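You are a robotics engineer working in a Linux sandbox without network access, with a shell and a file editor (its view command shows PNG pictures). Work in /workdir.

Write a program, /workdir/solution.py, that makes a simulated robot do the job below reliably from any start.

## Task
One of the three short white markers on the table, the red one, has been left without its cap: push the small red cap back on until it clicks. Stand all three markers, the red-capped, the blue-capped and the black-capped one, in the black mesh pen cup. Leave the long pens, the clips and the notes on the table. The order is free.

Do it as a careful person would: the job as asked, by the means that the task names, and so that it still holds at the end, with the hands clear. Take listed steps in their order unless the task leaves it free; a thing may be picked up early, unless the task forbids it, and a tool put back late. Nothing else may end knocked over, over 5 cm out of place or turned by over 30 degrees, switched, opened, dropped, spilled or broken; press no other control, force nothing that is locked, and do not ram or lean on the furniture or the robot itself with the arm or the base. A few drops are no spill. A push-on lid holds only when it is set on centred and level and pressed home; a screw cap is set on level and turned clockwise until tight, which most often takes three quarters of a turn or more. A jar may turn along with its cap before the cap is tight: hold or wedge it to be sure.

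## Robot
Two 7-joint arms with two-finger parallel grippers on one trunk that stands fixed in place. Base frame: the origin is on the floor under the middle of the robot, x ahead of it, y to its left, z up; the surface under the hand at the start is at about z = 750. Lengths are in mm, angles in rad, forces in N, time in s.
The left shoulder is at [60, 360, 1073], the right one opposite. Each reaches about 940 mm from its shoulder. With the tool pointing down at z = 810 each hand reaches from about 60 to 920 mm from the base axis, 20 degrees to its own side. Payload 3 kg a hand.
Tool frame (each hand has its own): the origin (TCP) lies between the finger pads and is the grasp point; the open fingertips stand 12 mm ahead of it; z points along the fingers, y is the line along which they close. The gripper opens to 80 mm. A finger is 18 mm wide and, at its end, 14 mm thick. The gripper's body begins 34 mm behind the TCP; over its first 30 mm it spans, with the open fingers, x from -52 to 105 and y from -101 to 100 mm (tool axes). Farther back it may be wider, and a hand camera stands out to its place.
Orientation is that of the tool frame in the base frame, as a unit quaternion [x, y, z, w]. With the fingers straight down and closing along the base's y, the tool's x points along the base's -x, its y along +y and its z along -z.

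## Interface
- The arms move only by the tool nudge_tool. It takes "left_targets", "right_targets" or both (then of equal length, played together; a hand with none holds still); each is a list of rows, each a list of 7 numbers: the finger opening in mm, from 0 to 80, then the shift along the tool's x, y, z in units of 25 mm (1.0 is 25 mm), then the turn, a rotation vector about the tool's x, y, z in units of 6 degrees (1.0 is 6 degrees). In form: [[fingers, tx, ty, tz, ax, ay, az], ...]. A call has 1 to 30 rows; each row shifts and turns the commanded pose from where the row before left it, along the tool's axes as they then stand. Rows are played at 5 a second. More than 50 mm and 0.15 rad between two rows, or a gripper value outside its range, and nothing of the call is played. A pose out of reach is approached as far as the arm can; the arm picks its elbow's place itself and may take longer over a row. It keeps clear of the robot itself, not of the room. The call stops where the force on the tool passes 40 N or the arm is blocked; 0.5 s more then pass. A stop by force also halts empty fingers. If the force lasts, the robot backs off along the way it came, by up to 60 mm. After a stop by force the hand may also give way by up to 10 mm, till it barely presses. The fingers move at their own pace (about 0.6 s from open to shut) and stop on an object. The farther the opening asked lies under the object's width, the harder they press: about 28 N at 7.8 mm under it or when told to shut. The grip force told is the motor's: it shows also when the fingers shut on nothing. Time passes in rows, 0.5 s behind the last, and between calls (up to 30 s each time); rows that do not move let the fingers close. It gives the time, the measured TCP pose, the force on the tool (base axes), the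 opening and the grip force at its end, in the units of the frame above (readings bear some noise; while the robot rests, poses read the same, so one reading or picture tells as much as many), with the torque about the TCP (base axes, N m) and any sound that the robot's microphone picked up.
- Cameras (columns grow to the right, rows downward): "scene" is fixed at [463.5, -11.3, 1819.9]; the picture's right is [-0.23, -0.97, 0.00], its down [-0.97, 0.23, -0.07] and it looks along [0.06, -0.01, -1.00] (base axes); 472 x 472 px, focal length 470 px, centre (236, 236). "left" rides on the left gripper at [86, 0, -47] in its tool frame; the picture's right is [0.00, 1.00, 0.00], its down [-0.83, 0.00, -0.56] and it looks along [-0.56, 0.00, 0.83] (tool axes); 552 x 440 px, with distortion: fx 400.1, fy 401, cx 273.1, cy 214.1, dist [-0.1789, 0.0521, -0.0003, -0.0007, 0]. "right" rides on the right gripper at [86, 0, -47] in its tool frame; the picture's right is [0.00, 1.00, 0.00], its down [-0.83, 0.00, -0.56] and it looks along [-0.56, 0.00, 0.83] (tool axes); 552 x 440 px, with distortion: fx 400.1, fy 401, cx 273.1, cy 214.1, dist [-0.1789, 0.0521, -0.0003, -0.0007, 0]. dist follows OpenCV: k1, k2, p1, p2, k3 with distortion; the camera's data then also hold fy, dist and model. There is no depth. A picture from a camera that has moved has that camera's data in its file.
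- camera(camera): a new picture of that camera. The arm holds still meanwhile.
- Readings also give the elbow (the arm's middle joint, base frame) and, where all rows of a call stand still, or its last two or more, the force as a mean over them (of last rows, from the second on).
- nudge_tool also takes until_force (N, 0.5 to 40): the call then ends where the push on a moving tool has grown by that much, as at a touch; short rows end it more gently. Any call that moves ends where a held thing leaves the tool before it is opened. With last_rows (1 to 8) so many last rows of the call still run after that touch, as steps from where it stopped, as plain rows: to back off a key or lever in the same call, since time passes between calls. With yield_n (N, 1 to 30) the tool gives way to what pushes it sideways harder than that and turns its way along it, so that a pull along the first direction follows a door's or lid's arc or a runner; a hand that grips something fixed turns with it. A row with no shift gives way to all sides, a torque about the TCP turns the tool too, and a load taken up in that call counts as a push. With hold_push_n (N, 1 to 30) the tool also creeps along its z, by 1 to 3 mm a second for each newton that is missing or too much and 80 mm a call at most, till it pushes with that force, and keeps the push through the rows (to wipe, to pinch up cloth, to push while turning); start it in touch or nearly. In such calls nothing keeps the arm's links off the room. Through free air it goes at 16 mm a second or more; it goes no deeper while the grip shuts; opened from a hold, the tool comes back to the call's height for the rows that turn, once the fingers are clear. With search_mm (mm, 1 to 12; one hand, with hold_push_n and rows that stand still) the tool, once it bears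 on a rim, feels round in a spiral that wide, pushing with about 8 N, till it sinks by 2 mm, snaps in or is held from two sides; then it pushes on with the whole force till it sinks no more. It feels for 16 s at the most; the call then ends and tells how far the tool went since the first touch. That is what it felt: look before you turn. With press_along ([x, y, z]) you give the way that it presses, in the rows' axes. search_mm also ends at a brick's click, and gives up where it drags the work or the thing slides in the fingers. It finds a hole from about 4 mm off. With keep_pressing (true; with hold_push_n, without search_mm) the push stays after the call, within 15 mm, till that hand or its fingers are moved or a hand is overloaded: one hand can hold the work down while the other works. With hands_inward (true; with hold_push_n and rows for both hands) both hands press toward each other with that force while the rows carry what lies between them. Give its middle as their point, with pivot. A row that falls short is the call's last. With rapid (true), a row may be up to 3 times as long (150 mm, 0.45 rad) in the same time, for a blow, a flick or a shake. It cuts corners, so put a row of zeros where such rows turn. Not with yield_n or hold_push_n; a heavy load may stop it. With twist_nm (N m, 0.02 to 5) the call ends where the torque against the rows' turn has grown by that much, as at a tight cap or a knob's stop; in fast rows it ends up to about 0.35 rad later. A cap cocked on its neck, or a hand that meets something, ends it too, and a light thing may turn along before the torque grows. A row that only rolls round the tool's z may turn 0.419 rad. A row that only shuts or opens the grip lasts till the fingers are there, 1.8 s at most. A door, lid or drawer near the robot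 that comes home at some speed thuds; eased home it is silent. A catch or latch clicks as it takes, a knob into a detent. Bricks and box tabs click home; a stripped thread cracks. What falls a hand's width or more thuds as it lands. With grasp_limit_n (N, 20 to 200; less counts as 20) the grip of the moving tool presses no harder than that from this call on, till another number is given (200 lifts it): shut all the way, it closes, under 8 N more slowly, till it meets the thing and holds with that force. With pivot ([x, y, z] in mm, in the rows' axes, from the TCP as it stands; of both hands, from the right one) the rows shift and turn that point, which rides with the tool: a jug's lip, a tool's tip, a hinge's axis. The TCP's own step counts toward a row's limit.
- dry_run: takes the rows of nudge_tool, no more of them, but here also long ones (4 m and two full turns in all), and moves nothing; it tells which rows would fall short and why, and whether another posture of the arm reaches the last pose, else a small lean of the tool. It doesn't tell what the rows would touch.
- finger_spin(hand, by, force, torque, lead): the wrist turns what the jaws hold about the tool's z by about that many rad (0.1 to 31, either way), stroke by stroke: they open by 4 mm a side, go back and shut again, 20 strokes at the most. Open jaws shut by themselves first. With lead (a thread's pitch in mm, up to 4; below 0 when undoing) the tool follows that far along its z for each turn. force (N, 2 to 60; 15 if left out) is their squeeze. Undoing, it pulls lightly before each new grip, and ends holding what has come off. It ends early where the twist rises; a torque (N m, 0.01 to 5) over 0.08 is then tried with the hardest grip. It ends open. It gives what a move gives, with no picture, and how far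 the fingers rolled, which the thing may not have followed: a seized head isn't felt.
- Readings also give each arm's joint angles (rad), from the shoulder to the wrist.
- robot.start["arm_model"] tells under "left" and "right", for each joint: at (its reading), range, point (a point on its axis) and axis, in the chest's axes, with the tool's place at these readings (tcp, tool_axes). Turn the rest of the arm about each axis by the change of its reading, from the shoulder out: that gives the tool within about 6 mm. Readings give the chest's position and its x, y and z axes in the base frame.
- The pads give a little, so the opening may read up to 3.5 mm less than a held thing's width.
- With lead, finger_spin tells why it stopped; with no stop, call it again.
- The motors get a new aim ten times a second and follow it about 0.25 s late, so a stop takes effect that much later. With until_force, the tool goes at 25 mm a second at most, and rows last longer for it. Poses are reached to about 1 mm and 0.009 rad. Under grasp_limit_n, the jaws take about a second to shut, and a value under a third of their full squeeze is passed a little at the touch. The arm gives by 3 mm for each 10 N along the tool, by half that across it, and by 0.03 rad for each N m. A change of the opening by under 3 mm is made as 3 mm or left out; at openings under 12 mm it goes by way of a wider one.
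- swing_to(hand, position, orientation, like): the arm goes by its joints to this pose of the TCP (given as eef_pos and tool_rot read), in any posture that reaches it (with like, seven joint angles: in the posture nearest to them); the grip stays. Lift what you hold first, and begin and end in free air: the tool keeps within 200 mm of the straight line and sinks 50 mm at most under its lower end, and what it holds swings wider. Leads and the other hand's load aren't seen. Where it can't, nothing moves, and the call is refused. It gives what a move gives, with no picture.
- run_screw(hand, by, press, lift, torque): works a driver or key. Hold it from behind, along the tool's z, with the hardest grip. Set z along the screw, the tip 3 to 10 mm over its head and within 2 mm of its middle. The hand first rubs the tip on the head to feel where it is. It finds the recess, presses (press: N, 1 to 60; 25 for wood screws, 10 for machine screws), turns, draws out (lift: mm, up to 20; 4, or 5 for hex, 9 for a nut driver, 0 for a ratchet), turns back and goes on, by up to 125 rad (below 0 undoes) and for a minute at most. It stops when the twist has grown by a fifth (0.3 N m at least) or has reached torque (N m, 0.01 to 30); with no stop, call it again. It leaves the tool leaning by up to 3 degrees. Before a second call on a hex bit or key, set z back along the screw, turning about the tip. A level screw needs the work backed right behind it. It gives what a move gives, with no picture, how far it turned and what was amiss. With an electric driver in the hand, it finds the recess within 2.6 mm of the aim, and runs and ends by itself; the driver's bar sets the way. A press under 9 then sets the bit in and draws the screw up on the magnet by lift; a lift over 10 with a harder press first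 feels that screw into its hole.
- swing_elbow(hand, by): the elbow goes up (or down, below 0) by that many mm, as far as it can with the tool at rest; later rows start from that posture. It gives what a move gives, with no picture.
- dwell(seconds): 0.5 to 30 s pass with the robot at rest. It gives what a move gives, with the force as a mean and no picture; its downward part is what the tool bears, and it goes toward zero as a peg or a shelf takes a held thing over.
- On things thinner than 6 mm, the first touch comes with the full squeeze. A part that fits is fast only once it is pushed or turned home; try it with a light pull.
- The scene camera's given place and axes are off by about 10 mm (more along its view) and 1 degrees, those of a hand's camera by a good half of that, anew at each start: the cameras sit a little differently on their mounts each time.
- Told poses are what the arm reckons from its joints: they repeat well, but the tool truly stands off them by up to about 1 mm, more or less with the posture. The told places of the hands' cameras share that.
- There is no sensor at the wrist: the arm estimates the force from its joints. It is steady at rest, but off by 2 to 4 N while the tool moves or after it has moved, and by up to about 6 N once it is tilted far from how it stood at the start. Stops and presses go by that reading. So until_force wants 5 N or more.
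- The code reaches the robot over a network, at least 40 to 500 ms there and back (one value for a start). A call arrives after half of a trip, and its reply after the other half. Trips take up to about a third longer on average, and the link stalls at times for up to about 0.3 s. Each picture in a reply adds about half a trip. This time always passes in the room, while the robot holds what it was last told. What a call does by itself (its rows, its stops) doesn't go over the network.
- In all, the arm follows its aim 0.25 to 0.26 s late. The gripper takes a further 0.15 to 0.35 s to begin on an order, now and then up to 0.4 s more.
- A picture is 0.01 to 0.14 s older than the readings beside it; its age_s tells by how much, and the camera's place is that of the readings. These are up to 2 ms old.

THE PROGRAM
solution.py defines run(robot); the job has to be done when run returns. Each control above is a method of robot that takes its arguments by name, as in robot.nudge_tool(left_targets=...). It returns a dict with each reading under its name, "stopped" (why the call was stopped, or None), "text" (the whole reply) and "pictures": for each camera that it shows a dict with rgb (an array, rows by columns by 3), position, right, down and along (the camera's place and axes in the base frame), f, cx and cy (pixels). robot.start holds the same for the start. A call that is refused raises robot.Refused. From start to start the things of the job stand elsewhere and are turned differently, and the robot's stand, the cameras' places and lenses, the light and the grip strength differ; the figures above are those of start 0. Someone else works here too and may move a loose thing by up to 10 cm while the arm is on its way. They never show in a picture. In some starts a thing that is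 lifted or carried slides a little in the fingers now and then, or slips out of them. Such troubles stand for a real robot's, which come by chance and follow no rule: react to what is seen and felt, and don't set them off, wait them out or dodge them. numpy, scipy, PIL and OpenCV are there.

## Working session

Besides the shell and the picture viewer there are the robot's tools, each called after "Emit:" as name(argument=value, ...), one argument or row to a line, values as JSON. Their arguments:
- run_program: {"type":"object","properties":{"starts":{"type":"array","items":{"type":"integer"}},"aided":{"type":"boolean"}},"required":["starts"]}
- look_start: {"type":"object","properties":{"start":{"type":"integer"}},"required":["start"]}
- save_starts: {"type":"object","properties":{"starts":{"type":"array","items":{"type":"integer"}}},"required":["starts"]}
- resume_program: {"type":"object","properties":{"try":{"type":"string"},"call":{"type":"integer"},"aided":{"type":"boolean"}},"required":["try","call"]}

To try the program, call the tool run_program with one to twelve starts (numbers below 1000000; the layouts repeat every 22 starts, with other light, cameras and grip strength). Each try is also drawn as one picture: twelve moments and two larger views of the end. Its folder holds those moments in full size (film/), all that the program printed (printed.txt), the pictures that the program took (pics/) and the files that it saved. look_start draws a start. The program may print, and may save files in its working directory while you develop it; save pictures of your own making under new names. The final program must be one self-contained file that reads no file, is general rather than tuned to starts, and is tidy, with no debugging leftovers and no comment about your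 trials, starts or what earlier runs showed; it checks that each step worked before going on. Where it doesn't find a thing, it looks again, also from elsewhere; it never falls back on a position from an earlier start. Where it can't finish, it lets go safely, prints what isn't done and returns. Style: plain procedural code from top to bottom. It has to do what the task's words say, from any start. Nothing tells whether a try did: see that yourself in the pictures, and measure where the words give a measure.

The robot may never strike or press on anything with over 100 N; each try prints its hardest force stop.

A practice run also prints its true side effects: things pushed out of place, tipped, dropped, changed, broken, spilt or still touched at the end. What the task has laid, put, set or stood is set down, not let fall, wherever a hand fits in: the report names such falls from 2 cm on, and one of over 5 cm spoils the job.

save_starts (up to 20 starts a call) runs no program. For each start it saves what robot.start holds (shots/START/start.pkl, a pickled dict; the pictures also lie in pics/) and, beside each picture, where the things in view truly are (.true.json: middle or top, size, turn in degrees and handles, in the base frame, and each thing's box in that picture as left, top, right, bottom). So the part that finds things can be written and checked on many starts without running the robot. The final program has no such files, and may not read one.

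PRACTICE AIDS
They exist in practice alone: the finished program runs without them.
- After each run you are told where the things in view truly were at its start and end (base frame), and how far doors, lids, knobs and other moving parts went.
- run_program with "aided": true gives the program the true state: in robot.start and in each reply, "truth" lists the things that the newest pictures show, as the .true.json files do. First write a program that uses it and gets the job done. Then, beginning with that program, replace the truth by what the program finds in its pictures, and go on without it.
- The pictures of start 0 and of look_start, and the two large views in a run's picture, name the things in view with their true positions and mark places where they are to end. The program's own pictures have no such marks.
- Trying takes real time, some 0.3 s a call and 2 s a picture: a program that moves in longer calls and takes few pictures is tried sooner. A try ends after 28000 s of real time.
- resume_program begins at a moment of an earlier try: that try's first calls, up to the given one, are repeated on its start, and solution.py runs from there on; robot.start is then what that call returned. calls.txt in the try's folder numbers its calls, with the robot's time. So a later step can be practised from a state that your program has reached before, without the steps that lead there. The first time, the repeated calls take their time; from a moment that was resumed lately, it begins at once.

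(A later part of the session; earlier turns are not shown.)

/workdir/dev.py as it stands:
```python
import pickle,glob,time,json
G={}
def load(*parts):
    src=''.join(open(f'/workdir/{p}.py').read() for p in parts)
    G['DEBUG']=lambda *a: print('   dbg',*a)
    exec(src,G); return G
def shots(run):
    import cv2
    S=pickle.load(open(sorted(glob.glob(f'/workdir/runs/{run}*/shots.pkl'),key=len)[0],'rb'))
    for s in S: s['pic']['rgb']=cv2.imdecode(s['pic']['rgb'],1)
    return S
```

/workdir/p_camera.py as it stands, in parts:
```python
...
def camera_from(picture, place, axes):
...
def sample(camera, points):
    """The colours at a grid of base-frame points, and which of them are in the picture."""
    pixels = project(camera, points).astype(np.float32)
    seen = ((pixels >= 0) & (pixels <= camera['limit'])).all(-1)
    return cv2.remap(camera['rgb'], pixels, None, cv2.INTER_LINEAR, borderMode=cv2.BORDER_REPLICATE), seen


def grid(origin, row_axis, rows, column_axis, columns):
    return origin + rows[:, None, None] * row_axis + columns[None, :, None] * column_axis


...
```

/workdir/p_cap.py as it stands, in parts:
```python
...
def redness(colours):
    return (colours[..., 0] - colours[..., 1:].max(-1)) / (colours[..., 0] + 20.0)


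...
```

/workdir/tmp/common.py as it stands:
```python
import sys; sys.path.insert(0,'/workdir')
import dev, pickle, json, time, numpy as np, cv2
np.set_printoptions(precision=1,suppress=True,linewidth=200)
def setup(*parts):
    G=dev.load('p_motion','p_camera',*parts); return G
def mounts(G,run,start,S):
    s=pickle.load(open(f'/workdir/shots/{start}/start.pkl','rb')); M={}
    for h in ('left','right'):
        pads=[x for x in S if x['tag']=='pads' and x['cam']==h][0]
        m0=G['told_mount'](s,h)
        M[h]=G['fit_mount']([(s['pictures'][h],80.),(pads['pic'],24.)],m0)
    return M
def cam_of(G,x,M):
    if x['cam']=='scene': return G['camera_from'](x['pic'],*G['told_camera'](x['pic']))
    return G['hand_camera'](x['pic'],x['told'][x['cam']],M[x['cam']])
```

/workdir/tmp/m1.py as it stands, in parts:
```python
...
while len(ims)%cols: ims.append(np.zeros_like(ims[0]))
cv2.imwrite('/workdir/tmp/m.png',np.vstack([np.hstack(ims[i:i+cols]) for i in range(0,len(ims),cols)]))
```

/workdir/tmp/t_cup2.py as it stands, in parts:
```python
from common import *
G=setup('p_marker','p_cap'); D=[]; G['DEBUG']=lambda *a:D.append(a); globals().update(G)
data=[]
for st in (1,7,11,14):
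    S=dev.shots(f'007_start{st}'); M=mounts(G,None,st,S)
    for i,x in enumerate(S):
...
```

View /workdir/tmp/ma.png

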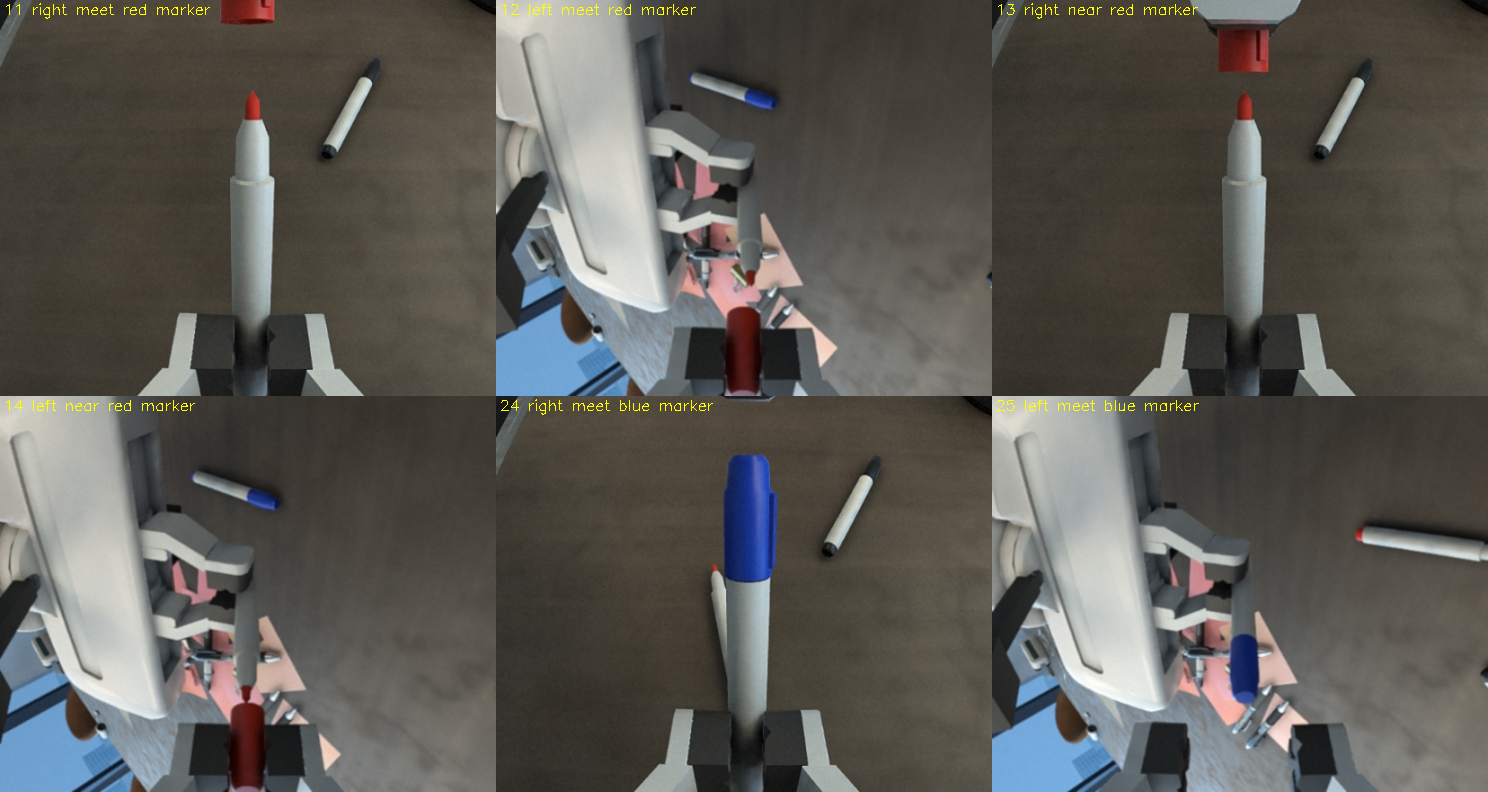

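```bash
cd /workdir && grep -h "MOVED\|PLACED" runs/*/log.txt | cut -c1-330; grep -ho "stopped in row.*" runs/*/log.txt | sed 's/row [0-9]*/row N/' | sort | uniq -c; grep -h "leaves\|left the\|slipped" runs/*/printed.txt runs/*/calls.txt | head -5 | cut -c1-400
python3 - <<'E'
import json,numpy as np,sys
sys.path.insert(0,'tmp')
for i in range(20):
    t=json.load(open(f'shots/{i}/pics/000_scene.true.json'))['things']
    d={x['name']:x for x in t}
    c=np.array(d['pen cup']['centre'][:2]); 
    print(i,c,round(np.linalg.norm(c-[60,360])),{n:(d[n+' marker']['centre'][:2],d[n+' marker']['yaw']) for n in('red','blue','black') if n+' marker' in d})
from common import *
G=setup(); S=dev.shots('007_start7'); s=pickle.load(open('shots/7/start.pkl','rb'))
print(S[4]['pic']['right'],S[4]['pic']['position'],S[4]['pic'].keys())
np.set_printoptions(precision=2)
for x in S[1:20]:
    h=x['cam']; m=G['told_mount'](s,h); p,a=G['told_camera'](x['pic']); R=a@m[1].T; P=p-R@m[0]
    print(x['tag'],P-x['told'][h][0],np.degrees(G['Rot'].from_matrix(R.T@x['told'][h][1]).as_rotvec()),x['pic'].get('age_s'))
E
```

```text
PLACED {'red marker': ([459.0, 37.0, 755.0], 90), 'pen cup': ([719.0, 283.0, 799.0], 0), 'blue marker': ([469.0, -135.0, 755.0], 90), 'black marker': ([543.0, 129.0, 755.0], 90), 'cap': ([727.0, 271.0, 759.0], 90)}
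PLACED {'red marker': ([459.0, 37.0, 755.0], 90), 'pen cup': ([719.0, 283.0, 799.0], 0), 'blue marker': ([703.0, 284.0, 798.0], 24), 'black marker': ([543.0, 129.0, 755.0], 90), 'cap': ([727.0, 269.0, 759.0], 90)}
PLACED {'red marker': ([466.0, -281.0, 755.0], 90), 'pen cup': ([901.0, 220.0, 799.0], 0), 'blue marker': ([889.0, 221.0, 796.0], 30), 'black marker': ([543.0, 179.0, 755.0], 90), 'cap': ([501.0, 46.0, 755.0], 90)}
PLACED {'red marker': ([466.0, -282.0, 755.0], 90), 'pen cup': ([672.0, 29.0, 799.0], 0), 'blue marker': ([657.0, 38.0, 798.0], 23), 'black marker': ([543.0, 79.0, 755.0], 90), 'cap': ([393.0, 120.0, 755.0], 90)}
PLACED {'red marker': ([464.0, 51.0, 755.0], 90), 'pen cup': ([775.0, 129.0, 799.0], 0), 'blue marker': ([419.0, -84.0, 755.0], 90), 'black marker': ([493.0, 179.0, 755.0], 90), 'cap': ([786.0, 114.0, 759.0], 90)}
PLACED {'red marker': ([464.0, 51.0, 755.0], 90), 'pen cup': ([775.0, 129.0, 799.0], 0), 'blue marker': ([769.0, 130.0, 800.0], 1), 'black marker': ([493.0, 179.0, 755.0], 90), 'cap': ([786.0, 114.0, 759.0], 90)}
      4 stopped in row N (left hand): the force on the tool changed by as much as was asked; the commanded pose now lies on the row's line, as far along as t
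      2 stopped in row N (left hand): the force on the tool changed by as much as was asked; the commanded pose now lies on the row's line, as far along as th
      1 stopped in row N (left hand): the held thing left the tool; 
      3 stopped in row N (left hand): the held thing left the tool; the commanded pose is now the measured one
     13 stopped in row N (right hand): the force on the tool changed by as much as was asked; the commanded pose now lies on the row's line, as far along as t
0 [752. 140.] 726 {'red': ([809.0, -156.0], 15.0), 'blue': ([469.0, -135.0], 0.0), 'black': ([543.0, 129.0], -30.0)}
1 [723. 290.] 667 {'red': ([809.0, -156.0], 15.0), 'blue': ([469.0, -135.0], 0.0), 'black': ([543.0, 129.0], -30.0)}
2 [748. 170.] 714 {'red': ([759.0, -156.0], 15.0), 'blue': ([419.0, -135.0], 0.0), 'black': ([493.0, 129.0], -30.0)}
3 [681. 186.] 645 {'red': ([759.0, -205.0], 15.0), 'blue': ([419.0, -184.0], 0.0), 'black': ([493.0, 79.0], -30.0)}
4 [775. 173.] 739 {'red': ([759.0, -156.0], 15.0), 'blue': ([419.0, -135.0], 0.0), 'black': ([493.0, 129.0], -30.0)}
5 [825. 201.] 781 {'red': ([809.0, -156.0], 15.0), 'blue': ([469.0, -135.0], 0.0), 'black': ([543.0, 129.0], -30.0)}
6 [693. 261.] 641 {'red': ([809.0, -156.0], 15.0), 'blue': ([469.0, -135.0], 0.0), 'black': ([543.0, 129.0], -30.0)}
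7 [781. 132.] 756 {'red': ([759.0, -105.0], 15.0), 'blue': ([419.0, -84.0], 0.0), 'black': ([493.0, 179.0], -30.0)}
8 [704.  47.] 716 {'red': ([809.0, -206.0], 15.0), 'blue': ([469.0, -185.0], 0.0), 'black': ([543.0, 79.0], -30.0)}
9 [675. 159.] 647 {'red': ([809.0, -156.0], 15.0), 'blue': ([469.0, -135.0], 0.0), 'black': ([543.0, 129.0], -30.0)}
10 [722. 129.] 701 {'red': ([809.0, -205.0], 15.0), 'blue': ([469.0, -184.0], 0.0), 'black': ([543.0, 79.0], -30.0)}
11 [902. 219.] 854 {'red': ([809.0, -106.0], 15.0), 'blue': ([469.0, -85.0], 0.0), 'black': ([543.0, 179.0], -30.0)}
12 [649. 291.] 593 {'red': ([759.0, -156.0], 15.0), 'blue': ([419.0, -135.0], 0.0), 'black': ([493.0, 129.0], -30.0)}
13 [732. 302.] 674 {'red': ([809.0, -106.0], 15.0), 'blue': ([469.0, -85.0], 0.0), 'black': ([543.0, 179.0], -30.0)}
14 [672.  29.] 696 {'red': ([809.0, -205.0], 15.0), 'blue': ([469.0, -184.0], 0.0), 'black': ([543.0, 79.0], -30.0)}
15 [703. 211.] 660 {'red': ([809.0, -156.0], 15.0), 'blue': ([469.0, -135.0], 0.0), 'black': ([543.0, 129.0], -30.0)}
16 [617. 338.] 557 {'red': ([809.0, -156.0], 15.0), 'blue': ([469.0, -135.0], 0.0), 'black': ([543.0, 129.0], -30.0)}
17 [856.  64.] 849 {'red': ([759.0, -106.0], 15.0), 'blue': ([419.0, -85.0], 0.0), 'black': ([493.0, 179.0], -30.0)}
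18 [908. 255.] 854 {'red': ([809.0, -156.0], 15.0), 'blue': ([469.0, -135.0], 0.0), 'black': ([543.0, 129.0], -30.0)}
19 [755. 113.] 738 {'red': ([809.0, -156.0], 15.0), 'blue': ([469.0, -135.0], 0.0), 'black': ([543.0, 129.0], -30.0)}
[1.  0.3 0. ] [745.5 -55.8 953.5] dict_keys(['position', 'right', 'down', 'along', 'f', 'cx', 'cy', 'fy', 'dist', 'model', 'age_s', 'rgb'])
pads [-0.47 -0.48  0.26] [ 0.05 -0.07  0.03] 0.077
pads [-0.51  0.17 -0.01] [-0.07 -0.12 -0.07] 0.084
overview [-0.11 -0.71 -0.09] [-0.04  0.01 -0.08] 0.083
hover red marker [-0.44  0.09 -0.13] [0.12 0.02 0.01] 0.094
low red marker [-0.63  0.18 -0.15] [ 0.01 -0.03  0.02] 0.093
gripped red marker [-0.26  0.38 -0.13] [ 0.13 -0.05  0.05] 0.097
hover cap [-0.01 -0.2   0.22] [-0.09 -0.12 -0.01] 0.079
hover cap [0.47 0.11 0.41] [0.1  0.03 0.01] 0.099
low cap [0.27 0.33 0.01] [0.03 0.09 0.01] 0.092
gripped cap [0.47 0.44 0.12] [ 0.    0.   -0.04] 0.099
meet red marker [-0.22  0.7   0.51] [ 0.08 -0.04  0.07] 0.089
meet red marker [-0.3  -0.49 -0.56] [-0.02  0.02 -0.  ] 0.089
near red marker [-0.31  0.8   0.51] [ 0.05 -0.04  0.09] 0.078
near red marker [-0.21 -0.2  -0.19] [ 0.03  0.06 -0.12] 0.101
pushed red marker [-0.37  0.82  0.51] [ 0.04 -0.05 -0.03] 0.091
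pushed red marker [-0.05 -0.16  0.02] [-0.05 -0.08  0.02] 0.095
taken red marker [-0.43 -0.36 -0.09] [ 0.01  0.03 -0.13] 0.075
overcup 0 [-0.11  0.43  0.19] [ 0.01 -0.06 -0.01] 0.071
incup 0 [ 0.09 -0.13  0.05] [ 0.   -0.04 -0.01] 0.099
```

```bash
cd /workdir && cat > tmp/t_hand.py <<'E'
from common import *
G=setup('p_marker','p_cap'); globals().update(G); G['DEBUG']=lambda *a:None
rows=[]
for st in (1,7,11,14):
    S=dev.shots(f'007_start{st}'); M=mounts(G,0,st,S); ims=[]
    for x in S:
        if x['tag'] in('meet red marker','near red marker'):
            h=x['cam']; pA,RA=x['told']['right']; p,R=x['told'][h]
            cam=camera_from(x['pic'],p+R@M[h][0],R@M[h][1])
            m=RA@np.array([np.cos(np.radians(15)),0,np.sin(np.radians(15))]); rear=pA+RA@[0,0,10.5]-28*m
            c,seen=sample(cam,grid(rear,m,np.arange(120,50,-0.25),R[:,1],np.arange(-16,16,0.25)))
            r=np.clip(redness(c),0,1)*255
            ims.append(np.hstack([c*seen[...,None],np.repeat(r[...,None],3,2)]))
    while len(ims)<4: ims.append(ims[0]*0)
    rows.append(np.hstack(ims))
cv2.imwrite('/workdir/tmp/m.png',np.vstack(rows)[...,::-1])
E
cd tmp && python3 t_hand.py
```

```text
[ WARN:0@4.936] global loadsave.cpp:1063 imwrite_ Unsupported depth image for selected encoder is fallbacked to CV_8U.
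```

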